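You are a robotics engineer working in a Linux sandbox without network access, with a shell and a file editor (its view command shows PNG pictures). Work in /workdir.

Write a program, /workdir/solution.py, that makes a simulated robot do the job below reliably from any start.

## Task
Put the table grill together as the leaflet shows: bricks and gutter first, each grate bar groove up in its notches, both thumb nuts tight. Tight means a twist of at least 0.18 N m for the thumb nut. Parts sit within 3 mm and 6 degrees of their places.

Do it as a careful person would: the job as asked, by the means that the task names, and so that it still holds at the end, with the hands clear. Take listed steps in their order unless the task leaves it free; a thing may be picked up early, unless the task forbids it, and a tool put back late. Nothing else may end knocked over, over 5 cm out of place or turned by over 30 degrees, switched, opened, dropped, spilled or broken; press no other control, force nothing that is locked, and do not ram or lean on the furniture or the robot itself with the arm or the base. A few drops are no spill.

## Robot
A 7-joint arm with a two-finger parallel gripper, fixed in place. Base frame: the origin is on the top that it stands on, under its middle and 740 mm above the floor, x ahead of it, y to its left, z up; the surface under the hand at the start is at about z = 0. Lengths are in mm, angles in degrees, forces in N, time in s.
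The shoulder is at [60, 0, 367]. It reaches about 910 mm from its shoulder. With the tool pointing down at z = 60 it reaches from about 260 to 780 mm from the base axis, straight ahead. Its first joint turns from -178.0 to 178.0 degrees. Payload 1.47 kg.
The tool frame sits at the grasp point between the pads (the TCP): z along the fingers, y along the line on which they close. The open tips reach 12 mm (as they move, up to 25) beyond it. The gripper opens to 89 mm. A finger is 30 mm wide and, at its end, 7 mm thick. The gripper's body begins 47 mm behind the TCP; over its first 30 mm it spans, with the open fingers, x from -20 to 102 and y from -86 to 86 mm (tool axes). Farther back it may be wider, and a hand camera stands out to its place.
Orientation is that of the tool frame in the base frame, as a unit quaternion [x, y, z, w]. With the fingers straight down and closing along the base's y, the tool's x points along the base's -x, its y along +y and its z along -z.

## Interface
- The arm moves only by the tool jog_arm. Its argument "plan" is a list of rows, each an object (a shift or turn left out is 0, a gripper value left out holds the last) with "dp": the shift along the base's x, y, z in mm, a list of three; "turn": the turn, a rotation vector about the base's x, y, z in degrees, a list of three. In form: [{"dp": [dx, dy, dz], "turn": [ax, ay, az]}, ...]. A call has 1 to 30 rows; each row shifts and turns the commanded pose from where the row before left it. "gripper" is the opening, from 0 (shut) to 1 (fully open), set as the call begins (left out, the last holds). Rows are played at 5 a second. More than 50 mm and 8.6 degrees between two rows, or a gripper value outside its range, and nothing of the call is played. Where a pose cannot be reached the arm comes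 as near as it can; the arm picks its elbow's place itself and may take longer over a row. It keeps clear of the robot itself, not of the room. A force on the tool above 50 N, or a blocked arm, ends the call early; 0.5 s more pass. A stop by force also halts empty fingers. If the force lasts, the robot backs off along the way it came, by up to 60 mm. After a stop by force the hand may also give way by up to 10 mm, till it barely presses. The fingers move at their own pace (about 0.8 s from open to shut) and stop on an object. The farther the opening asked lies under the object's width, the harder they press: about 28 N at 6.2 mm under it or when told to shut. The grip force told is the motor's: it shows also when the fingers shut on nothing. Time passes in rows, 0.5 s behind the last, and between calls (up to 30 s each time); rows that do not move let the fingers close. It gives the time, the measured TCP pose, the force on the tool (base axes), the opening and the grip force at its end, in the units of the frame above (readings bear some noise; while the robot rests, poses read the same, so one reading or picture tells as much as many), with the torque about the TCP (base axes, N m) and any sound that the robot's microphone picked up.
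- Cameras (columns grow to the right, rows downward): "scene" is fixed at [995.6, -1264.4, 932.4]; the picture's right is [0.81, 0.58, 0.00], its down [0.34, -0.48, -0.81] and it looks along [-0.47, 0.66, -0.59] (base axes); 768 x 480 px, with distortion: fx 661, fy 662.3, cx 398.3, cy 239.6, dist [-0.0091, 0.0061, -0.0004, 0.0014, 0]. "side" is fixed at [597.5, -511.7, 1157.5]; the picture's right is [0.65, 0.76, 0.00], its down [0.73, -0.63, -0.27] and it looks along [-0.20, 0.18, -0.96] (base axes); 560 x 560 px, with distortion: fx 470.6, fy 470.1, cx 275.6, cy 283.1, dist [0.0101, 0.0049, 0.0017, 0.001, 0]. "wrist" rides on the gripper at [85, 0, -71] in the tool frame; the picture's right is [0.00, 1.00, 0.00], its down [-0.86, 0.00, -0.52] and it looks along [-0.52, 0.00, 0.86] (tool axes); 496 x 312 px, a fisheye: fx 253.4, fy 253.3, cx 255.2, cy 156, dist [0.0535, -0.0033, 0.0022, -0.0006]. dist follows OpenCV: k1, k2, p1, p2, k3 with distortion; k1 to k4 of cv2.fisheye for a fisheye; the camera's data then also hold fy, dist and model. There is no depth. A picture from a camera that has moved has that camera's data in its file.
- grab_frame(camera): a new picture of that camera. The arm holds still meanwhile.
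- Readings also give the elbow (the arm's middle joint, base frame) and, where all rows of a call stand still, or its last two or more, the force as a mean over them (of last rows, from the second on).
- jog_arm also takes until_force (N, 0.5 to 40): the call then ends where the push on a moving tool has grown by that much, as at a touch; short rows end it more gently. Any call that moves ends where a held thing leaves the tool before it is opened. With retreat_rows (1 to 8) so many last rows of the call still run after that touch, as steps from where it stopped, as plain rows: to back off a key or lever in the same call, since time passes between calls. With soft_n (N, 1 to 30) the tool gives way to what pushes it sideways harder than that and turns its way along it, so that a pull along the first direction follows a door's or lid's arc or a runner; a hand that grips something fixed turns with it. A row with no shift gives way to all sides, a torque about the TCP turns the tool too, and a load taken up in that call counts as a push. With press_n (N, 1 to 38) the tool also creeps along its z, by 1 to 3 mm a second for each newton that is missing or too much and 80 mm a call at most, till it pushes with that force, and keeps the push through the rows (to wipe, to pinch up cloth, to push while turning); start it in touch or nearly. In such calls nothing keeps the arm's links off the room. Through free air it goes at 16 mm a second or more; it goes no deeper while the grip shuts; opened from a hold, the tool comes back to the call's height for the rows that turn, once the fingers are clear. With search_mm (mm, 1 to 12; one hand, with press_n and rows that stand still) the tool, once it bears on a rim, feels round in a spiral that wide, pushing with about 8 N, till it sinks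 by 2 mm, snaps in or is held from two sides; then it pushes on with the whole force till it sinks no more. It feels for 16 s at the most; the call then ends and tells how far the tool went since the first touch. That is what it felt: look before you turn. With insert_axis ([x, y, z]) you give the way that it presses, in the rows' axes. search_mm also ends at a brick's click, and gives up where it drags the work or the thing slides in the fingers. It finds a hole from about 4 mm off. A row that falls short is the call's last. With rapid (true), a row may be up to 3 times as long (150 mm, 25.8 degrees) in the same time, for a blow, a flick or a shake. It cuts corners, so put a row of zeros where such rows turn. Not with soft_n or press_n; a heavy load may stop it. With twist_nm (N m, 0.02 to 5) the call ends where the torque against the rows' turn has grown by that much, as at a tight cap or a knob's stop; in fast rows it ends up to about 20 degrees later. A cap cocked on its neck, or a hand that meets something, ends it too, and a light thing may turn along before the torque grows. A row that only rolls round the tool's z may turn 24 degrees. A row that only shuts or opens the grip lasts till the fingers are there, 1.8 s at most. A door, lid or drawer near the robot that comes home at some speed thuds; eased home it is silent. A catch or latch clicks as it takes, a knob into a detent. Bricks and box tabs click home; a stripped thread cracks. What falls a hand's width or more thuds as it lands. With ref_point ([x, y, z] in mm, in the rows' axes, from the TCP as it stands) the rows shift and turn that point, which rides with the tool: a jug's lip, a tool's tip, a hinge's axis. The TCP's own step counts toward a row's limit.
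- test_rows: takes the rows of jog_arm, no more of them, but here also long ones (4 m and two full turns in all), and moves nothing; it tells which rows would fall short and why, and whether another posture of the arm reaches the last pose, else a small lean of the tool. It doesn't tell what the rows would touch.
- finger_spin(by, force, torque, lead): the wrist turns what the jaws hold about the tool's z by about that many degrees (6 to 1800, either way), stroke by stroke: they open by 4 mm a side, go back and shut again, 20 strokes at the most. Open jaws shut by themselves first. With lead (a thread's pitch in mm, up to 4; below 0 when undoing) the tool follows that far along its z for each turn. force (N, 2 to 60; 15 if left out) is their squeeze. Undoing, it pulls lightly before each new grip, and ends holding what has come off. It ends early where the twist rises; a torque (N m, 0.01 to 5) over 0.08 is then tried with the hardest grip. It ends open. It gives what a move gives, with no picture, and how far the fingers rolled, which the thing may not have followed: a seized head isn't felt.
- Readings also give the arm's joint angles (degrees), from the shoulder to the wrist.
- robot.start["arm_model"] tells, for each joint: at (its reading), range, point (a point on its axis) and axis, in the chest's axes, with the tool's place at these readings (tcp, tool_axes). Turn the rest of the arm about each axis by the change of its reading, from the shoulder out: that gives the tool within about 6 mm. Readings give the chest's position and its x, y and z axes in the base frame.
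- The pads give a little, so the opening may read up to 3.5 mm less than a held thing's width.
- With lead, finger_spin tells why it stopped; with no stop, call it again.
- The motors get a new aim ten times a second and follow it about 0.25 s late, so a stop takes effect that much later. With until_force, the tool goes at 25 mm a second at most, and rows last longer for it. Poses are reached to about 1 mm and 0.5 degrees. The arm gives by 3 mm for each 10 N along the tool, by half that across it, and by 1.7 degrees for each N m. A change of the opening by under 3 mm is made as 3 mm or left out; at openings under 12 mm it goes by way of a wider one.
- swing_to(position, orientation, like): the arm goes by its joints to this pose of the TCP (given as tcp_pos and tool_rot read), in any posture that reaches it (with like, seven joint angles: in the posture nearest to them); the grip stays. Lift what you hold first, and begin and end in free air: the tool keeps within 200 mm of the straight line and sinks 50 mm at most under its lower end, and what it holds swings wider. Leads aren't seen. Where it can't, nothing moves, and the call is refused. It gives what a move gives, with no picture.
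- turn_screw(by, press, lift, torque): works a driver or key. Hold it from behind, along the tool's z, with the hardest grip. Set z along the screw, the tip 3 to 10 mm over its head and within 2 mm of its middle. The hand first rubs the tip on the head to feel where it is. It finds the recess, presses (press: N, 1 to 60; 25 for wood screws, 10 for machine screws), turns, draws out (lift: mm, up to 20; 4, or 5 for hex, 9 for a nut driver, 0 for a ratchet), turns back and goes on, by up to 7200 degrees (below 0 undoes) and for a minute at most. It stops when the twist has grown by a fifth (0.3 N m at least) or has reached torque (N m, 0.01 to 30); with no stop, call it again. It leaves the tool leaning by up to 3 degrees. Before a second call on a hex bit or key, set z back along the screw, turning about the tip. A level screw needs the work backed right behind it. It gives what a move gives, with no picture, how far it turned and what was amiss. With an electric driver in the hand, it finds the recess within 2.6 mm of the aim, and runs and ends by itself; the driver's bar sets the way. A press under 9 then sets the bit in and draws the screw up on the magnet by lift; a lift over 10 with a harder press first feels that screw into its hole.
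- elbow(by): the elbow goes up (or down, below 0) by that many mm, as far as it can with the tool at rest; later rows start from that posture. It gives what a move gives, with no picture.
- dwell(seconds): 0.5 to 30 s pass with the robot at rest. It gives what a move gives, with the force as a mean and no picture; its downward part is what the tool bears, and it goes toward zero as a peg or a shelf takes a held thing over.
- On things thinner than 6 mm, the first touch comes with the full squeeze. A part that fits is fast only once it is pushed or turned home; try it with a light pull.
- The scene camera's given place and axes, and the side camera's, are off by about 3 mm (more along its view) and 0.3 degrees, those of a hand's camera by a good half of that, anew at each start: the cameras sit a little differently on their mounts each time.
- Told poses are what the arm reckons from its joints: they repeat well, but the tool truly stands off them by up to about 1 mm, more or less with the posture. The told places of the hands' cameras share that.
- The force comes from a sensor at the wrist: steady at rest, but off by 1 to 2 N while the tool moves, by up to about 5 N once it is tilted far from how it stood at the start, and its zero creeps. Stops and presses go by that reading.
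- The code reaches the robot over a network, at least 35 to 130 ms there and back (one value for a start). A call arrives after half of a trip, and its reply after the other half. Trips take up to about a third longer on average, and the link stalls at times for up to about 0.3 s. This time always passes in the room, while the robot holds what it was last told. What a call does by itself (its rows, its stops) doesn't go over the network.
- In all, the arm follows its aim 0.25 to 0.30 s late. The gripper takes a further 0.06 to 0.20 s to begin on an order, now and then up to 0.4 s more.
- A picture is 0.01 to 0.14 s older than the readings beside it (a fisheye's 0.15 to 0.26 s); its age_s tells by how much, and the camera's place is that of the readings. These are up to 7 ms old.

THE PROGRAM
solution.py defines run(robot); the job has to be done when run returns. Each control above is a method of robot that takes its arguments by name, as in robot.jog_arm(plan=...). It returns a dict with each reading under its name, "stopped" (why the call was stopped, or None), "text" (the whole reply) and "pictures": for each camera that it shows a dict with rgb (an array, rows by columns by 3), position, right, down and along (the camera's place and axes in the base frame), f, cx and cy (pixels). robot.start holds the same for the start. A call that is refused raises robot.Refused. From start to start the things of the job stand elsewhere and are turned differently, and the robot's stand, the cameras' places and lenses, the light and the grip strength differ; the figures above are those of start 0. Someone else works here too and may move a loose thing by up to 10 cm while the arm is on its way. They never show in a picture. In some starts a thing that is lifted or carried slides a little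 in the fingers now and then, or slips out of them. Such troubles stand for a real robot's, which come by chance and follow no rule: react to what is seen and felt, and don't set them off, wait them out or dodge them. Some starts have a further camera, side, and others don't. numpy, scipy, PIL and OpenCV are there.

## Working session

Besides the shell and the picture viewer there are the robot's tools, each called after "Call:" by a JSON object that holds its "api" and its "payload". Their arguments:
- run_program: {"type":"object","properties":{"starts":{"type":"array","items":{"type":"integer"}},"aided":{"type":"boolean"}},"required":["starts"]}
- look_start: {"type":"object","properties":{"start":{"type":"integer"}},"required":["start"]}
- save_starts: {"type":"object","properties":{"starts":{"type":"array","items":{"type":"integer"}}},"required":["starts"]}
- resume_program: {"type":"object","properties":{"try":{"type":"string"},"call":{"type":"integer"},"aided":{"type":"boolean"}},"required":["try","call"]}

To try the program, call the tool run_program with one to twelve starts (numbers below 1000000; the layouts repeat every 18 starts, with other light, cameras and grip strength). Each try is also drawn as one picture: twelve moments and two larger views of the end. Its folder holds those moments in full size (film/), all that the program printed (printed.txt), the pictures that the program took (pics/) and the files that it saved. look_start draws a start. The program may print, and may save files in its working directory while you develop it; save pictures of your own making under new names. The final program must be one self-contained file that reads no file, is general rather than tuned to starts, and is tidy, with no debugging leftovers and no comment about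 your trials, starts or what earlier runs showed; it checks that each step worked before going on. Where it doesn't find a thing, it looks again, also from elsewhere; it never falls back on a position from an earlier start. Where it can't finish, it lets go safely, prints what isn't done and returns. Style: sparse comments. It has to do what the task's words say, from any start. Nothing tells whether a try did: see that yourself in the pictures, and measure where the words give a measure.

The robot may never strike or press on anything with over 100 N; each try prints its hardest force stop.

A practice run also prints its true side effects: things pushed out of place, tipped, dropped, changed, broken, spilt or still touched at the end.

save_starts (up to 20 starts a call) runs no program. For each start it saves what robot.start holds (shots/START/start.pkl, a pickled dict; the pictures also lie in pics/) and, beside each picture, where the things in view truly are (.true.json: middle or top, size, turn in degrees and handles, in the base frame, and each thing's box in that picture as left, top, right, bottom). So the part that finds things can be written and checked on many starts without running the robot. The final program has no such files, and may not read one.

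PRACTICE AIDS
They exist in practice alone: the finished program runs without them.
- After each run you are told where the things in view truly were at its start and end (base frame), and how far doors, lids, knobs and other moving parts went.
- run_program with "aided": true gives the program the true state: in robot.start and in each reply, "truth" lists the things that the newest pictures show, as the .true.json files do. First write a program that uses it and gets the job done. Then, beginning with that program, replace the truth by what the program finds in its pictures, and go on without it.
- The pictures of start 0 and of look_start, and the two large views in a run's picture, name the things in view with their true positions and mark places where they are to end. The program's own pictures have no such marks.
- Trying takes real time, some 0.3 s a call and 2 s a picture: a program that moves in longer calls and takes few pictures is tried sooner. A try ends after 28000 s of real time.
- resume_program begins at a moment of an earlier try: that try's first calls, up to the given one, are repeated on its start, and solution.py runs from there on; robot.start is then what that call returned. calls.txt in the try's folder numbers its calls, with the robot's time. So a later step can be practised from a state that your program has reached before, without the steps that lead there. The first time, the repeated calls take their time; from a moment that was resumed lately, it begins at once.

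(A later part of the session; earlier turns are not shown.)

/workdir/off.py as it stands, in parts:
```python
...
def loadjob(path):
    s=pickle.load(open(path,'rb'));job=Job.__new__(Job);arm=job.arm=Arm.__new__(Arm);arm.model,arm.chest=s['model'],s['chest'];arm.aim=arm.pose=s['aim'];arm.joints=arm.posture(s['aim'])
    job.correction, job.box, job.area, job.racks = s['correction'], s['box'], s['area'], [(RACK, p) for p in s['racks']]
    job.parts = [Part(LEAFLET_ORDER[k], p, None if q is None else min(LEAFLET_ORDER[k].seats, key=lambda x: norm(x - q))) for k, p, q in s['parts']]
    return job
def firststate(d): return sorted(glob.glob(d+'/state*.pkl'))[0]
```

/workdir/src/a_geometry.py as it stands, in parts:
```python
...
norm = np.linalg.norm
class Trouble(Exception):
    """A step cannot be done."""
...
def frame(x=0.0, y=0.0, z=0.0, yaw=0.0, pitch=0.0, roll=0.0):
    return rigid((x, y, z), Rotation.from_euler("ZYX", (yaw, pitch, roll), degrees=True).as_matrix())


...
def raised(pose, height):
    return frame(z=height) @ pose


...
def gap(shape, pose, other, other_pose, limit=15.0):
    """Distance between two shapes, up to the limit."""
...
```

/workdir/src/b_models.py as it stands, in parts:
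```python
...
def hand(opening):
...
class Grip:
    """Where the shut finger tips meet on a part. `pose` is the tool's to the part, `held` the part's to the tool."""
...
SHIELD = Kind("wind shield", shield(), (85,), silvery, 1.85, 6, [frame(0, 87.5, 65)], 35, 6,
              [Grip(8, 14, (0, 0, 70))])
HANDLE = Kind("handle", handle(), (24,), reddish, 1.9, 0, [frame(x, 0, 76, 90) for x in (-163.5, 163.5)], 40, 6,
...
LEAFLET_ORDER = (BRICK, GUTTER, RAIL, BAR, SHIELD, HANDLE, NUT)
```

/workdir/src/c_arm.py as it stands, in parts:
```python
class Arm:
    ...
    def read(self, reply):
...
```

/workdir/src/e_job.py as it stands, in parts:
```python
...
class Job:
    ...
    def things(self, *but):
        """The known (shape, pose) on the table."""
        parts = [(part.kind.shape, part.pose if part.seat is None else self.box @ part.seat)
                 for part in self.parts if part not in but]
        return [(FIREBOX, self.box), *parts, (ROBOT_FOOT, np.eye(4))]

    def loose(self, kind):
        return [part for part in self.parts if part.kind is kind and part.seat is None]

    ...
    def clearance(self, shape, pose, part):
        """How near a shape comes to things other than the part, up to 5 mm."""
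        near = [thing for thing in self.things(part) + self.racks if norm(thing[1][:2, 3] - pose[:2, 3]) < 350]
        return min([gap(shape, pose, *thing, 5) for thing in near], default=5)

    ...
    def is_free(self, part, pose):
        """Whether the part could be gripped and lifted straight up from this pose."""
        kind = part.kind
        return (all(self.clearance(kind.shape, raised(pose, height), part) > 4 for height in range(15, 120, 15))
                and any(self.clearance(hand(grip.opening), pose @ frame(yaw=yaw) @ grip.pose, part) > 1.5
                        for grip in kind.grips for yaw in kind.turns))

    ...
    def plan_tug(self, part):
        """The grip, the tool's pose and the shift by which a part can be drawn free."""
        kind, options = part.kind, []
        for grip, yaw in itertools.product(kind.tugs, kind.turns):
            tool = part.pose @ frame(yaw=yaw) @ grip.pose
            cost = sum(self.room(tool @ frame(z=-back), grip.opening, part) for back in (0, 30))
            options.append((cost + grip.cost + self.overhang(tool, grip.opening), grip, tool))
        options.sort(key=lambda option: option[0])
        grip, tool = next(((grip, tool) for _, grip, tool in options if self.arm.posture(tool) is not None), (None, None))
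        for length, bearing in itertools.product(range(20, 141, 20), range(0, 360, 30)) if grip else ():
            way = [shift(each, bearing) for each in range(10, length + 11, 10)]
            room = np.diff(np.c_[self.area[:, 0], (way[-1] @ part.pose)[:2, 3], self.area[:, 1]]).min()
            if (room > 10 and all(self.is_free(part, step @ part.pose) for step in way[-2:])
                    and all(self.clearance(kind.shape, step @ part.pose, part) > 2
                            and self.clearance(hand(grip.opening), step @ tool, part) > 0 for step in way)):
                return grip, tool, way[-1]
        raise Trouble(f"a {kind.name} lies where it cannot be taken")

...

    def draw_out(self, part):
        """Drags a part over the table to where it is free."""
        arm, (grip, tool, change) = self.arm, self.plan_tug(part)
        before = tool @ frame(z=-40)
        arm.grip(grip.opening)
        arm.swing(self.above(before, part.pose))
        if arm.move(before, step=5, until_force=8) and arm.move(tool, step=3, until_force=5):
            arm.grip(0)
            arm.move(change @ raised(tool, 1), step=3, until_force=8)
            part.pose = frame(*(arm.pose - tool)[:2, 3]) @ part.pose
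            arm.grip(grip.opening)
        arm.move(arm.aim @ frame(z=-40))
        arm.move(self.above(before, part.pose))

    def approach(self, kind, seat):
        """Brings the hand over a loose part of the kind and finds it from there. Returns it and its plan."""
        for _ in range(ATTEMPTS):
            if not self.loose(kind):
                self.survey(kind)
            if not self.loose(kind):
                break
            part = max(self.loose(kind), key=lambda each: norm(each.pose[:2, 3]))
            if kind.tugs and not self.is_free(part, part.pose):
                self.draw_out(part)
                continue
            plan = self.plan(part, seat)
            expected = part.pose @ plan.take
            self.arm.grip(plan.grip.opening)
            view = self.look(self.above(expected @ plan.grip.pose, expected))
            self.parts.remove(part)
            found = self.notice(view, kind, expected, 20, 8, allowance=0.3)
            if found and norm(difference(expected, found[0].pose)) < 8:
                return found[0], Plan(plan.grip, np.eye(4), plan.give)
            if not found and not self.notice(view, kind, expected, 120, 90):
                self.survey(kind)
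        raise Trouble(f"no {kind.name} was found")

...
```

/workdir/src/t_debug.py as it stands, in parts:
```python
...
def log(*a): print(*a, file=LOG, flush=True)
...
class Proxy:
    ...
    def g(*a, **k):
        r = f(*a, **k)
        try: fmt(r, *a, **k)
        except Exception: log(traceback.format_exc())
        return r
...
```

```bash
cd /workdir && cat src/t_debug.py mk.sh pl.py off.py sm.py; ls
```

```text
import pickle, time, os, traceback
np.set_printoptions(precision=2, suppress=True, linewidth=200)
LOG = open('log.txt', 'w'); VIEWS = []; NCALL = [0]; T0 = time.time()
def log(*a): print(*a, file=LOG, flush=True)
def v6(p): return to_vector(p)
KNOWN = ("joints allow a turn about the tool's z of", 'stopped', 'text', 't', 'tcp_pos', 'tool_rot', 'ft_force', 'mean force', 'wrist_torque', 'gripper_width', 'gripper_force', 'joint angles', 'elbow', 'chest position', 'chest axes', 'pictures', 'truth')
class Proxy:
    def __init__(s, r): s.r = r; s.start = r.start; s.Refused = r.Refused; s._g = 0
    def __getattr__(s, n):
        def call(**k):
            NCALL[0] += 1
            r = getattr(s.r, n)(**k)
            if n != 'grab_frame':
                if n == 'finger_spin': log('    TEXT', r['stopped'])
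                o = {a: b for a, b in k.items() if a not in ('plan', 'like', 'orientation', 'position')}
                log(f"    #{NCALL[0]} t={r.get('t')} {n} {len(k.get('plan', ()))} {o} p={r['tcp_pos']} w={r['gripper_width']}/{r['gripper_force']} F={r['ft_force']} M={r['wrist_torque']}", (r['stopped'] or '')[:70],
                    *[f'{a}={b}' for a, b in r.items() if a not in KNOWN and 'stopped' not in a])
            s.last = r; s.grip = r.get('gripper_force', getattr(s, '_g', 0)); s._g = s.grip
            return r
        return call
def spy(owner, name, fmt):
    f = owner[name] if isinstance(owner, dict) else getattr(owner, name)
    def g(*a, **k):
        r = f(*a, **k)
        try: fmt(r, *a, **k)
        except Exception: log(traceback.format_exc())
        return r
    if isinstance(owner, dict): owner[name] = g
    else: setattr(owner, name, g)
def state(job):
    return dict(correction=job.correction, box=job.box, area=job.area, racks=[p for _, p in job.racks], model=job.arm.model, chest=job.arm.chest, aim=job.arm.aim,
                parts=[(LEAFLET_ORDER.index(p.kind), p.pose, p.seat) for p in job.parts])
def on_look(view, job, *a):
    view.n = NCALL[0]
    pickle.dump(dict(pic=job.arm.robot.last['pictures']['wrist'], pose=job.arm.pose, w=job.arm.width, state=state(job), truth=job.arm.robot.last.get('truth')), open(f'view{NCALL[0]:04d}.pkl', 'wb'))
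    log(f'  LOOK {NCALL[0]}', 'aim error', difference(job.arm.aim, job.arm.pose))
    for t in job.arm.robot.last.get('truth') or ():
        c = apply(inv(job.arm.pose), t['centre'])
        if norm(c) < 85 and job.arm.robot.grip > 5: log('  TRUE in hand', t['name'], c, 'yaw %.0f' % ((t['yaw'] - heading(job.arm.pose) + 45) % 90 - 45), 'tilt', t['tilt'])
spy(Job, 'look', on_look)
def shape_name(s): return next((k.name for k in LEAFLET_ORDER if k.shape is s), 'box')
def on_refine(r, view, shape, pose, spread, things=(), axes=np.eye(4)):
    log(f'  refine {shape_name(shape)} share {r[1]:.2f} change', v6(inv(pose @ axes) @ r[0] @ axes), 'at', r[0][:3, 3], '%.2f' % heading(r[0]))
    pickle.dump((view.n, shape_name(shape), pose, r[0]), open('fits.pkl', 'ab'))
spy(globals(), 'refine', on_refine)
spy(globals(), 'slide', lambda r, view, shape, pose, *a: log('  slide %.2f' % (inv(pose) @ r)[0, 3]))
spy(globals(), 'search', lambda r, view, shape, *a: log('  search', shape_name(shape), np.array([x[0] for x in r])))
spy(Job, 'plan', lambda r, job, part, seat: log(f'  plan {part.kind.name} grip {part.kind.grips.index(r.grip)} take psi %.0f give psi %.0f' % (heading(part.pose @ r.take @ r.grip.pose), heading(job.box @ seat @ r.give @ r.grip.pose))))
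spy(Job, 'track_firebox', lambda r, job, view: log('  box off', v6(inv(job.box) @ r)[[0, 1, 5]]))
_lower = Job.lower
def lower(job, goal, entry, slack):
    arm = job.arm; mv = arm.move; tries = []
    def move(pose, step=30.0, **o):
        r = mv(pose, step, **o)
        if o.get('until_force') == 1.5:
            d = difference(goal, arm.pose); R = job.box[:3, :3].T
            tries.append(1); log('  TRY uvz', R @ d[:3], 'rot', R @ d[3:], 'F', R @ arm.force, 'M', R @ arm.torque)
        return r
    arm.move = move
    try: r = _lower(job, goal, entry, slack)
    finally: del arm.move
    log('  LOWER', r, len(tries))
    if r and FEEL and entry in (12, 22, 35) and arm.holding:
        home = arm.aim; arm.move(raised(home, 4)); mid = arm.aim; out = []
        for axis in (0, 1):
            e = job.box[:3, axis]; ends = []
            for sign in (1, -1):
                arm.move(frame(*e * 3.5 * sign) @ mid, step=0.5, until_force=1.5)
                ends.append(difference(goal, arm.pose)[:3] @ e); arm.move(mid)
            out += ['uv'[axis], np.array(ends), 'mid %.2f' % np.mean(ends)]
        log('  WINDOW', entry, *out); arm.move(home, step=1)
    return r
Job.lower = lower
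spy(Job, 'pick', lambda r, job, part, grip: log('  HELD', r))
spy(Job, 'find_in_hand', lambda r, job, view, part: log('  INHAND', part.kind.name, '0 lifted'))
spy(Job, 'is_still_there', lambda r, job, part: log('  THERE', part.kind.name, r))
spy(Job, 'draw_out', lambda r, job, part: log('DRAWN', part.kind.name))
_recover = Job.recover
def recover(job, part, *a):
    fell = job.arm.pose @ part.held; n = NCALL[0]
    pickle.dump(dict(state(job), part=job.parts.index(part), held=part.held), open(f'lost{n:04d}.pkl', 'wb'))
    job.arm.robot.r.dwell(seconds=1); r = job.arm.robot.r.grab_frame(camera='scene'); NCALL[0] += 2
    T = sorted((t for t in r.get('truth') or () if t['name'] == part.kind.name), key=lambda t: norm(t['centre'][:2] - fell[:2, 3]) - 5 * t['tilt'])
    log('FELL', n, part.kind.name, 'from', fell[:3, 3].round(), 'home', part.pose[:3, 3].round(), *[(t['centre'], t['yaw'], t['tilt']) for t in T[:1]])
    return _recover(job, part, *a)
Job.recover = recover
spy(Job, 'put_back', lambda r, *a: log('PUT BACK'))
spy(Job, 'is_seated', lambda r, *a: log('  SEATED', r))
_prepare = Job.prepare
def prepare(job):
    _prepare(job)
    for (x, y, yaw, pitch) in EXTRA: job.look(downward(*(job.box[:2, 3] + (x, y)), 305, yaw, pitch) @ inv(frame(*CAMERA_PLACE)))
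Job.prepare = prepare
FEEL = False; EXTRA = []
def on_install(r, job, kind, seat):
    log(f'DONE {kind.name} call {NCALL[0]} real {time.time() - T0:.0f}')
    pickle.dump(state(job), open(f'state{NCALL[0]:04d}.pkl', 'wb'))
spy(Job, 'install', on_install)
spy(Job, 'prepare', lambda r, job: (log('PREPARED call', NCALL[0], v6(job.correction), [job.missing(k) for k in LEAFLET_ORDER]), pickle.dump(state(job), open(f'state{NCALL[0]:04d}.pkl', 'wb'))))
def restore(robot, path):
    s = pickle.load(open(path, 'rb')); robot.start = dict(robot.start, arm_model=s['model']); robot.start['chest position'] = s['chest']
    NCALL[0] = int(path[-8:-4]); job = Job(robot); job.arm.aim = s['aim']
    job.correction, job.box, job.area, job.racks = s['correction'], s['box'], s['area'], [(RACK, p) for p in s['racks']]
    job.parts = [Part(LEAFLET_ORDER[k], p, None if q is None else min(LEAFLET_ORDER[k].seats, key=lambda x: norm(x - q))) for k, p, q in s['parts']]
    return job
def run(robot):
    robot = Proxy(robot)
    try:
        if RESUME: job = restore(robot, RESUME)
        else: job = Job(robot); job.prepare()
        for kind in LEAFLET_ORDER[:UPTO]:
            for seat in kind.seats:
                if not any(p.seat is seat for p in job.parts): job.install(kind, seat)
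    except Exception:
        log(traceback.format_exc()); print(traceback.format_exc()[-100:]); robot.grab_frame(camera='scene')
#!/bin/bash
# mk.sh upto [resume state]
cd /workdir; cat src/[a-g]_*.py src/t_debug.py > solution.py; echo "UPTO=$1; RESUME='$2'; $3" >> solution.py; python -c "import ast;ast.parse(open('solution.py').read())"
exec(open('/workdir/off.py').read())
from multiprocessing import Pool
def one(d):
    job=loadjob(firststate(d));out=[]
    for kind in LEAFLET_ORDER:
        for seat in kind.seats:
            if not job.loose(kind): out.append('none');continue
            part=max(job.loose(kind),key=lambda e:norm(e.pose[:2,3]));t=''
            try:
                if kind.tugs and not job.is_free(part,part.pose):
                    g,tool,ch=job.plan_tug(part);t=f'tug{kind.tugs.index(g)}{ch[:2,3].round()}';part.pose=ch@part.pose
                p=job.plan(part,seat)
                a=job.clearance(hand(p.grip.opening),part.pose@p.take@p.grip.pose,part);b=job.clearance(hand(p.grip.release),job.box@seat@p.give@inv(p.grip.held),part)
                out.append(f'{t}{kind.name[-3:]}{kind.grips.index(p.grip)}'+(f'({a:.0f},{b:.0f})' if min(a,b)<1.5 else ''))
            except Trouble as e: out.append(str(e))
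            part.seat=seat
    return d.split('/')[-1]+' '+' '.join(out)
ds=[d for r in sys.argv[1:] for d in sorted(glob.glob(f'/workdir/runs/{r}*'))]
with Pool(2) as p: print(*p.map(one,ds,1),sep='\n')
exec(open('/workdir/dev.py').read().split("if __name__")[0])
def loadjob(path):
    s=pickle.load(open(path,'rb'));job=Job.__new__(Job);arm=job.arm=Arm.__new__(Arm);arm.model,arm.chest=s['model'],s['chest'];arm.aim=arm.pose=s['aim'];arm.joints=arm.posture(s['aim'])
    job.correction, job.box, job.area, job.racks = s['correction'], s['box'], s['area'], [(RACK, p) for p in s['racks']]
    job.parts = [Part(LEAFLET_ORDER[k], p, None if q is None else min(LEAFLET_ORDER[k].seats, key=lambda x: norm(x - q))) for k, p, q in s['parts']]
    return job
def firststate(d): return sorted(glob.glob(d+'/state*.pkl'))[0]
import sys,re,glob
for d in sorted(glob.glob(f'/workdir/runs/{sys.argv[1]}*'),key=lambda x:int(x.split('start')[1])):
    L=open(d+'/log.txt').read().split('\n');out=[];cur='';fell=[]
    for l in L:
        if l.startswith('  LOWER'): cur+=l.split()[2]+('' if 'True' in l else '!')+','
        if l.startswith('PUT BACK'): cur+='PB,'
        if l.startswith('  plan'): cur+='.'
        if 'left the tool' in l: cur+='LOST,'
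        if l.startswith('  HELD') and 'False' in l: cur+='NH,'
        if l.startswith('DRAWN'): cur+='DR,'
        if l.startswith('FELL'): fell.append(l)
        if l.startswith('  SEATED False'): cur+='NS,'
        if l.startswith('    #') and 'stopped' in l and 'as much as' not in l and 'twist' not in l and 'left the' not in l: cur+='['+l.split()[0]+']'
        if 'sound' in l: cur+='(snd)'
        if l.startswith('DONE'): out.append(l.split()[2 if l.split()[2]!='call' else 1][:3]+cur[1:].rstrip(','));cur=''
    print(d.split('_start')[-1],' '.join(out),'|',cur,[x for x in L if 'Trouble:' in x or 'Error' in x][-1:])
    for f in fell: print('     ',f)
ba.py
base.py
boxF.pkl
boxfit.pkl
boxfit_old.pkl
cal.pkl
cand.pkl
cand.py
cp.py
dbox.py
dev.py
dimfit.py
geo.py
he0.npy
ih.py
ih2.py
lg.py
mk.sh
mkx.sh
mont.py
off.py
pics
pl.py
rect.py
runs
seg.py
shots
sl.pkl
sl.py
slides.py
sm.py
solution.py
src
src_old020
src_old023
start0
sv.py
t.py
t2.py
up.py
v
```

View /workdir/start0/pics/000_scene.png

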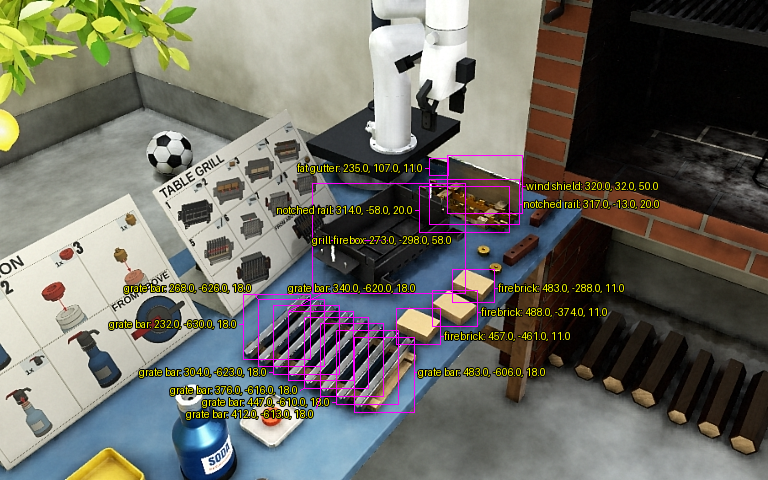

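```bash
cd /workdir && cat dev.py lg.py; ls runs | tail -30; ls runs/024_start29 | head -30; df -h . | tail -1
```

```text
import pickle,glob,json,time,sys
SCORES=[]
for f in sorted(glob.glob('/workdir/src/[a-g]_*.py')): exec(compile(open(f).read().replace('        best[(np.abs(apply','        SCORES.append(best.max()); best[(np.abs(apply'),f,'exec'))
np.set_printoptions(precision=2,suppress=True,linewidth=200)
def survey(s,corr=np.eye(4)):
    return {d['name']:View(d['pic'],d['pose'],d['w'],corr) for d in pickle.load(open(glob.glob(f'/workdir/runs/00[89]_start{s}/survey.pkl')[0],'rb'))}
def truth(s):
    T={}
    for c in('scene','side'):
        try: t=json.load(open(f'/workdir/shots/{s}/pics/000_{c}.true.json'))['things']
        except FileNotFoundError: continue
        for x in t: T[(x['name'],tuple(x['centre']))]=x['yaw']
    return T
def xyy(p): return np.r_[p[:3,3],heading(p)]
def draw(view,items,s=2,things=()):
    im=cv2.resize(np.ascontiguousarray(view.image[:,:,::-1]).astype('u1'),None,fx=s,fy=s,interpolation=cv2.INTER_CUBIC)
    for k,(shape,pose) in enumerate(items):
        P=apply(pose,shape.edges[:,:3]);P=P[view.shows(P,[*items,*things])]
        for p in view.project(P): cv2.circle(im,tuple(np.round(p*s+(s-1)/2).astype(int)),0,[(0,255,0),(0,0,255),(255,0,255)][k%3],-1)
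    return im
def sheet(ims,cols,out='/workdir/v/a.png'):
    ims=list(ims)
    while len(ims)%cols: ims.append(0*ims[0])
    cv2.imwrite(out,np.vstack([np.hstack(ims[i:i+cols]) for i in range(0,len(ims),cols)]))
def rundir(r): return r if r.startswith('/') else (glob.glob(f'/workdir/runs/{r}') or glob.glob(f'/workdir/runs/{r}*'))[0]
def loadview(r,n):
    d=pickle.load(open(f'{rundir(r)}/view{n:04d}.pkl','rb'));v=View(d['pic'],d['pose'],d['w'],d['state']['correction']);v.state=d['state'];return v
def fits(r,n):
    f=open(f'{rundir(r)}/fits.pkl','rb');o=[]
    try:
        while 1:
            x=pickle.load(f)
            if x[0]==n:o.append(x[1:])
    except EOFError: return o
SH={k.name:k.shape for k in LEAFLET_ORDER};SH['box']=FIREBOX
def show(r,ns,cols=2,s=2,marks=True):
    ims=[]
    for n in ns:
        v=loadview(r,n);im=draw(v,[(SH[k],q) for k,p,q in fits(r,n)] if marks else [],s);cv2.putText(im,f'{r} {n}',(4,16),0,0.5,(0,255,255),1);ims.append(im)
    sheet(ims,cols)
def rectify(v,F,ax,val,xr,yr,res=0.2,g=0.6,grid=5):
    i,j={'z':(0,1),'u':(1,2),'v':(0,2)}[ax];k=3-i-j
    X,Y=np.meshgrid(np.arange(*xr,res),np.arange(yr[1],yr[0],-res));P=np.zeros(X.shape+(3,));P[...,i]=X;P[...,j]=Y;P[...,k]=val
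    im=v.sample(v.image,v.project(apply(F,P)),cv2.INTER_CUBIC);im=np.ascontiguousarray((255*(np.clip(im,0,255)/255)**g).astype('u1')[:,:,::-1])
    for x in range(-300,300,grid):
        for y in range(-300,300,grid):
            p=(int(round((x-xr[0])/res)),int(round((yr[1]-y)/res)));cv2.circle(im,p,0,(0,0,255),-1)
            if y==0 and x%(2*grid)==0: cv2.putText(im,str(x),(p[0]-10,im.shape[0]-3),0,0.4,(0,255,255),1)
            if x==0: cv2.putText(im,str(y),(0,p[1]+4),0,0.4,(0,255,255),1)
    return im
if __name__=='__main__': show(sys.argv[1],[int(x) for x in sys.argv[3:]],2 if sys.argv[2]!='s' else 3,2 if sys.argv[2]!='s' else 1,sys.argv[2]=='m')
import sys,re
d,a,b=sys.argv[1],int(sys.argv[2]),int(sys.argv[3]);mode=sys.argv[4] if len(sys.argv)>4 else ''
import glob
n=0
for l in open(glob.glob(f'/workdir/runs/{d}')[0]+'/log.txt'):
    l=l.rstrip()
    m=re.match(r'    #(\d+)',l)
    if m: n=int(m.group(1))
    if a<=n<=b:
        if m:
            if 'q' in mode and 'stopped' not in l and 'sound' not in l: continue
            if 'q' in mode and 'as much as' in l and 't' not in mode: continue
            l=re.sub(r' t=\S+','',l).replace('jog_arm','j').replace("'",'').replace(', ',' ').replace('until_force','uf')[3:170]
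        if l.startswith('  LOOK'): l=l.split('aim')[0]
        if l.startswith('  refine'): l=l.replace('change','')
        print(re.sub(r' +',' ',l))
016_start0
017_start0
018_start0
019_start0
020_start1
020_start10
020_start11
020_start12
020_start2
020_start3
020_start4
020_start5
020_start6
020_start7
020_start8
020_start9
021_start0
022_start18
022_start19
022_start20
022_start21
023_start19
024_start22
024_start23
024_start24
024_start25
024_start26
024_start27
024_start28
024_start29
calls.txt
film
film.png
fits.pkl
log.txt
pics
printed.txt
solution.py
state0024.pkl
state0046.pkl
state0068.pkl
state0090.pkl
state0112.pkl
state0135.pkl
state0160.pkl
state0182.pkl
state0204.pkl
state0226.pkl
state0248.pkl
state0270.pkl
state0292.pkl
state0314.pkl
state0386.pkl
state0423.pkl
state0459.pkl
state0489.pkl
state0519.pkl
state0544.pkl
view0003.pkl
view0006.pkl
/dev/vda        252G  3.2G   78G   4% /
```

```bash
cd /workdir && cat > t.py <<'E'
exec(open('/workdir/off.py').read())
for d in ['022_start21','024_start23','024_start24','024_start26','022_start18','020_start3','020_start12']:
    job=loadjob(firststate('/workdir/runs/'+d))
    for kind in LEAFLET_ORDER:
        for seat in kind.seats:
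            if not job.loose(kind): continue
            part=max(job.loose(kind),key=lambda e:norm(e.pose[:2,3]))
            if kind.tugs and not job.is_free(part,part.pose):
                lift=[(round(min(gap(kind.shape,raised(part.pose,h),*t,5) for h in range(15,120,15)),1),next((k.name for k in LEAFLET_ORDER if k.shape is t[0]),'other'),t[1][:3,3].round()) for t in job.things(part)+job.racks]
                print(d,kind.name,part.pose[:3,3],'lift',[x for x in lift if x[0]<5],'hand',max(job.clearance(hand(g.opening),part.pose@frame(yaw=y)@g.pose,part) for g in kind.grips for y in kind.turns))
            part.seat=seat
E
python t.py
```

```text
022_start21 fat gutter [254.1  57.   -0. ] lift [(np.float64(-5.2), 'other', array([0., 0., 0.]))] hand 5
022_start21 thumb nut [ 398.46 -270.1     0.  ] lift [(np.float64(-1.0), 'thumb nut', array([ 398., -269.,    0.]))] hand 5
024_start23 thumb nut [ 541.01 -232.37    0.  ] lift [(np.float64(-0.8), 'thumb nut', array([ 540., -232.,    0.]))] hand 5
024_start24 fat gutter [265.11  87.64   0.  ] lift [(np.float64(-3.8), 'grate bar', array([287.,  91.,  12.]))] hand -4.621174717511277
024_start24 thumb nut [ 513.63 -230.88    0.  ] lift [(np.float64(-1.0), 'thumb nut', array([ 513., -232.,    0.]))] hand 5
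024_start26 thumb nut [ 445.48 -214.97    0.  ] lift [(np.float64(-1.0), 'thumb nut', array([ 444., -216.,    0.]))] hand 5
022_start18 fat gutter [237.42 106.48  -0.  ] lift [(np.float64(-15.0), 'other', array([0., 0., 0.]))] hand 5
020_start3 fat gutter [232.81  94.33  -0.  ] lift [(np.float64(-15.0), 'other', array([0., 0., 0.]))] hand 5
020_start12 fat gutter [242.45  25.63  -0.  ] lift [(np.float64(-15.0), 'other', array([0., 0., 0.]))] hand 2.985017012344599
```

```bash
cd /workdir && python - <<'E'
import re
p='src/b_models.py';s=open(p).read()
s=s.replace("[Grip(8, 14, (0, 0, 70))])","[Grip(8, 14, (x, 0, 70), cost=abs(x) / 4) for x in (0, -30, 30)])")
open(p,'w').write(s)
p='src/e_job.py';s=open(p).read()
s=s.replace('''        """The grip, the tool's pose and the shift by which a part can be drawn free."""''','''        """The grip, the tool's pose and the shift by which a part can be drawn free, if there are any."""''')
s=s.replace('''                return grip, tool, way[-1]
        raise Trouble(f"a {kind.name} lies where it cannot be taken")''','''                return grip, tool, way[-1]
        return None''')
s=s.replace('''    def draw_out(self, part):
        """Drags a part over the table to where it is free."""
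        arm, (grip, tool, change) = self.arm, self.plan_tug(part)
        before = tool @ frame(z=-40)
''','''    def draw_out(self, part, grip, tool, change):
        """Drags a part over the table."""
        arm, before = self.arm, tool @ frame(z=-40)
''')
s=s.replace('''            if kind.tugs and not self.is_free(part, part.pose):
                self.draw_out(part)
''','''            if kind.tugs and not self.is_free(part, part.pose) and (tug := self.plan_tug(part)):
                self.draw_out(part, *tug)
''')
open(p,'w').write(s)
p='src/t_debug.py';s=open(p).read()
s=s.replace("lambda r, job, part: log('DRAWN'","lambda r, job, part, *a: log('DRAWN'")
open(p,'w').write(s)
p='pl.py';s=open(p).read()
s=s.replace("if kind.tugs and not job.is_free(part,part.pose):\n                    g,tool,ch=job.plan_tug(part);","if kind.tugs and not job.is_free(part,part.pose) and (tug:=job.plan_tug(part)):\n                    g,tool,ch=tug;")
open(p,'w').write(s)
E
time python pl.py 024_start29 022_start18 020_start3 020_start12 022_start21; ./mk.sh 7 '' 'FEEL=False; EXTRA=[]'
```

```text
024_start29 ick1 ick1 ick1 ter3 ail0 ail0 bar1(2,-0) bar1(2,-0) bar1(1,-0) bar0(2,1) bar0(2,1) bar0(2,1) bar0(2,1) bar0(5,1) eld2 dle0 dle0 nut0 nut0
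022_start18 ick1 ick1 ick1 tug18[50.  0.]ter3 ail0 ail0 bar1(2,-0) bar0(2,1) bar0(2,1) bar0(2,1) bar0(2,1) bar0(2,1) bar0(5,1) bar0(5,1) eld0 dle0 dle0 nut0 nut0
020_start3 ick1 ick1 ick1 tug3[50.  0.]ter0 ail0 ail0 bar1(1,-0) bar1(1,-0) bar1(2,-0) bar1(1,-0) bar0(2,1) bar0(2,1) bar0(1,1) bar0(5,1) eld0 dle0 dle0 nut0 nut0
020_start12 ick1 ick1 ick1 tug21[50.  0.]ter3 ail0 ail0 bar1(1,-0) bar1(2,-0) bar1(2,-0) bar1(1,-0) bar0(2,1) bar0(2,1) bar0(1,1) bar0(5,1) eld0 dle0 dle0 nut0 nut0
022_start21 ick1 ick1 ick1 tug18[30.  0.]ter1 ail0 ail0 bar1(1,-0) bar1(1,-0) bar1(2,-0) bar1(1,-0) bar0(2,1) bar0(2,1) bar0(1,1) bar0(5,1) eld0 dle0 dle0 nut0 nut0
real	0m13.123s
user	0m19.401s
sys	0m0.151s
```

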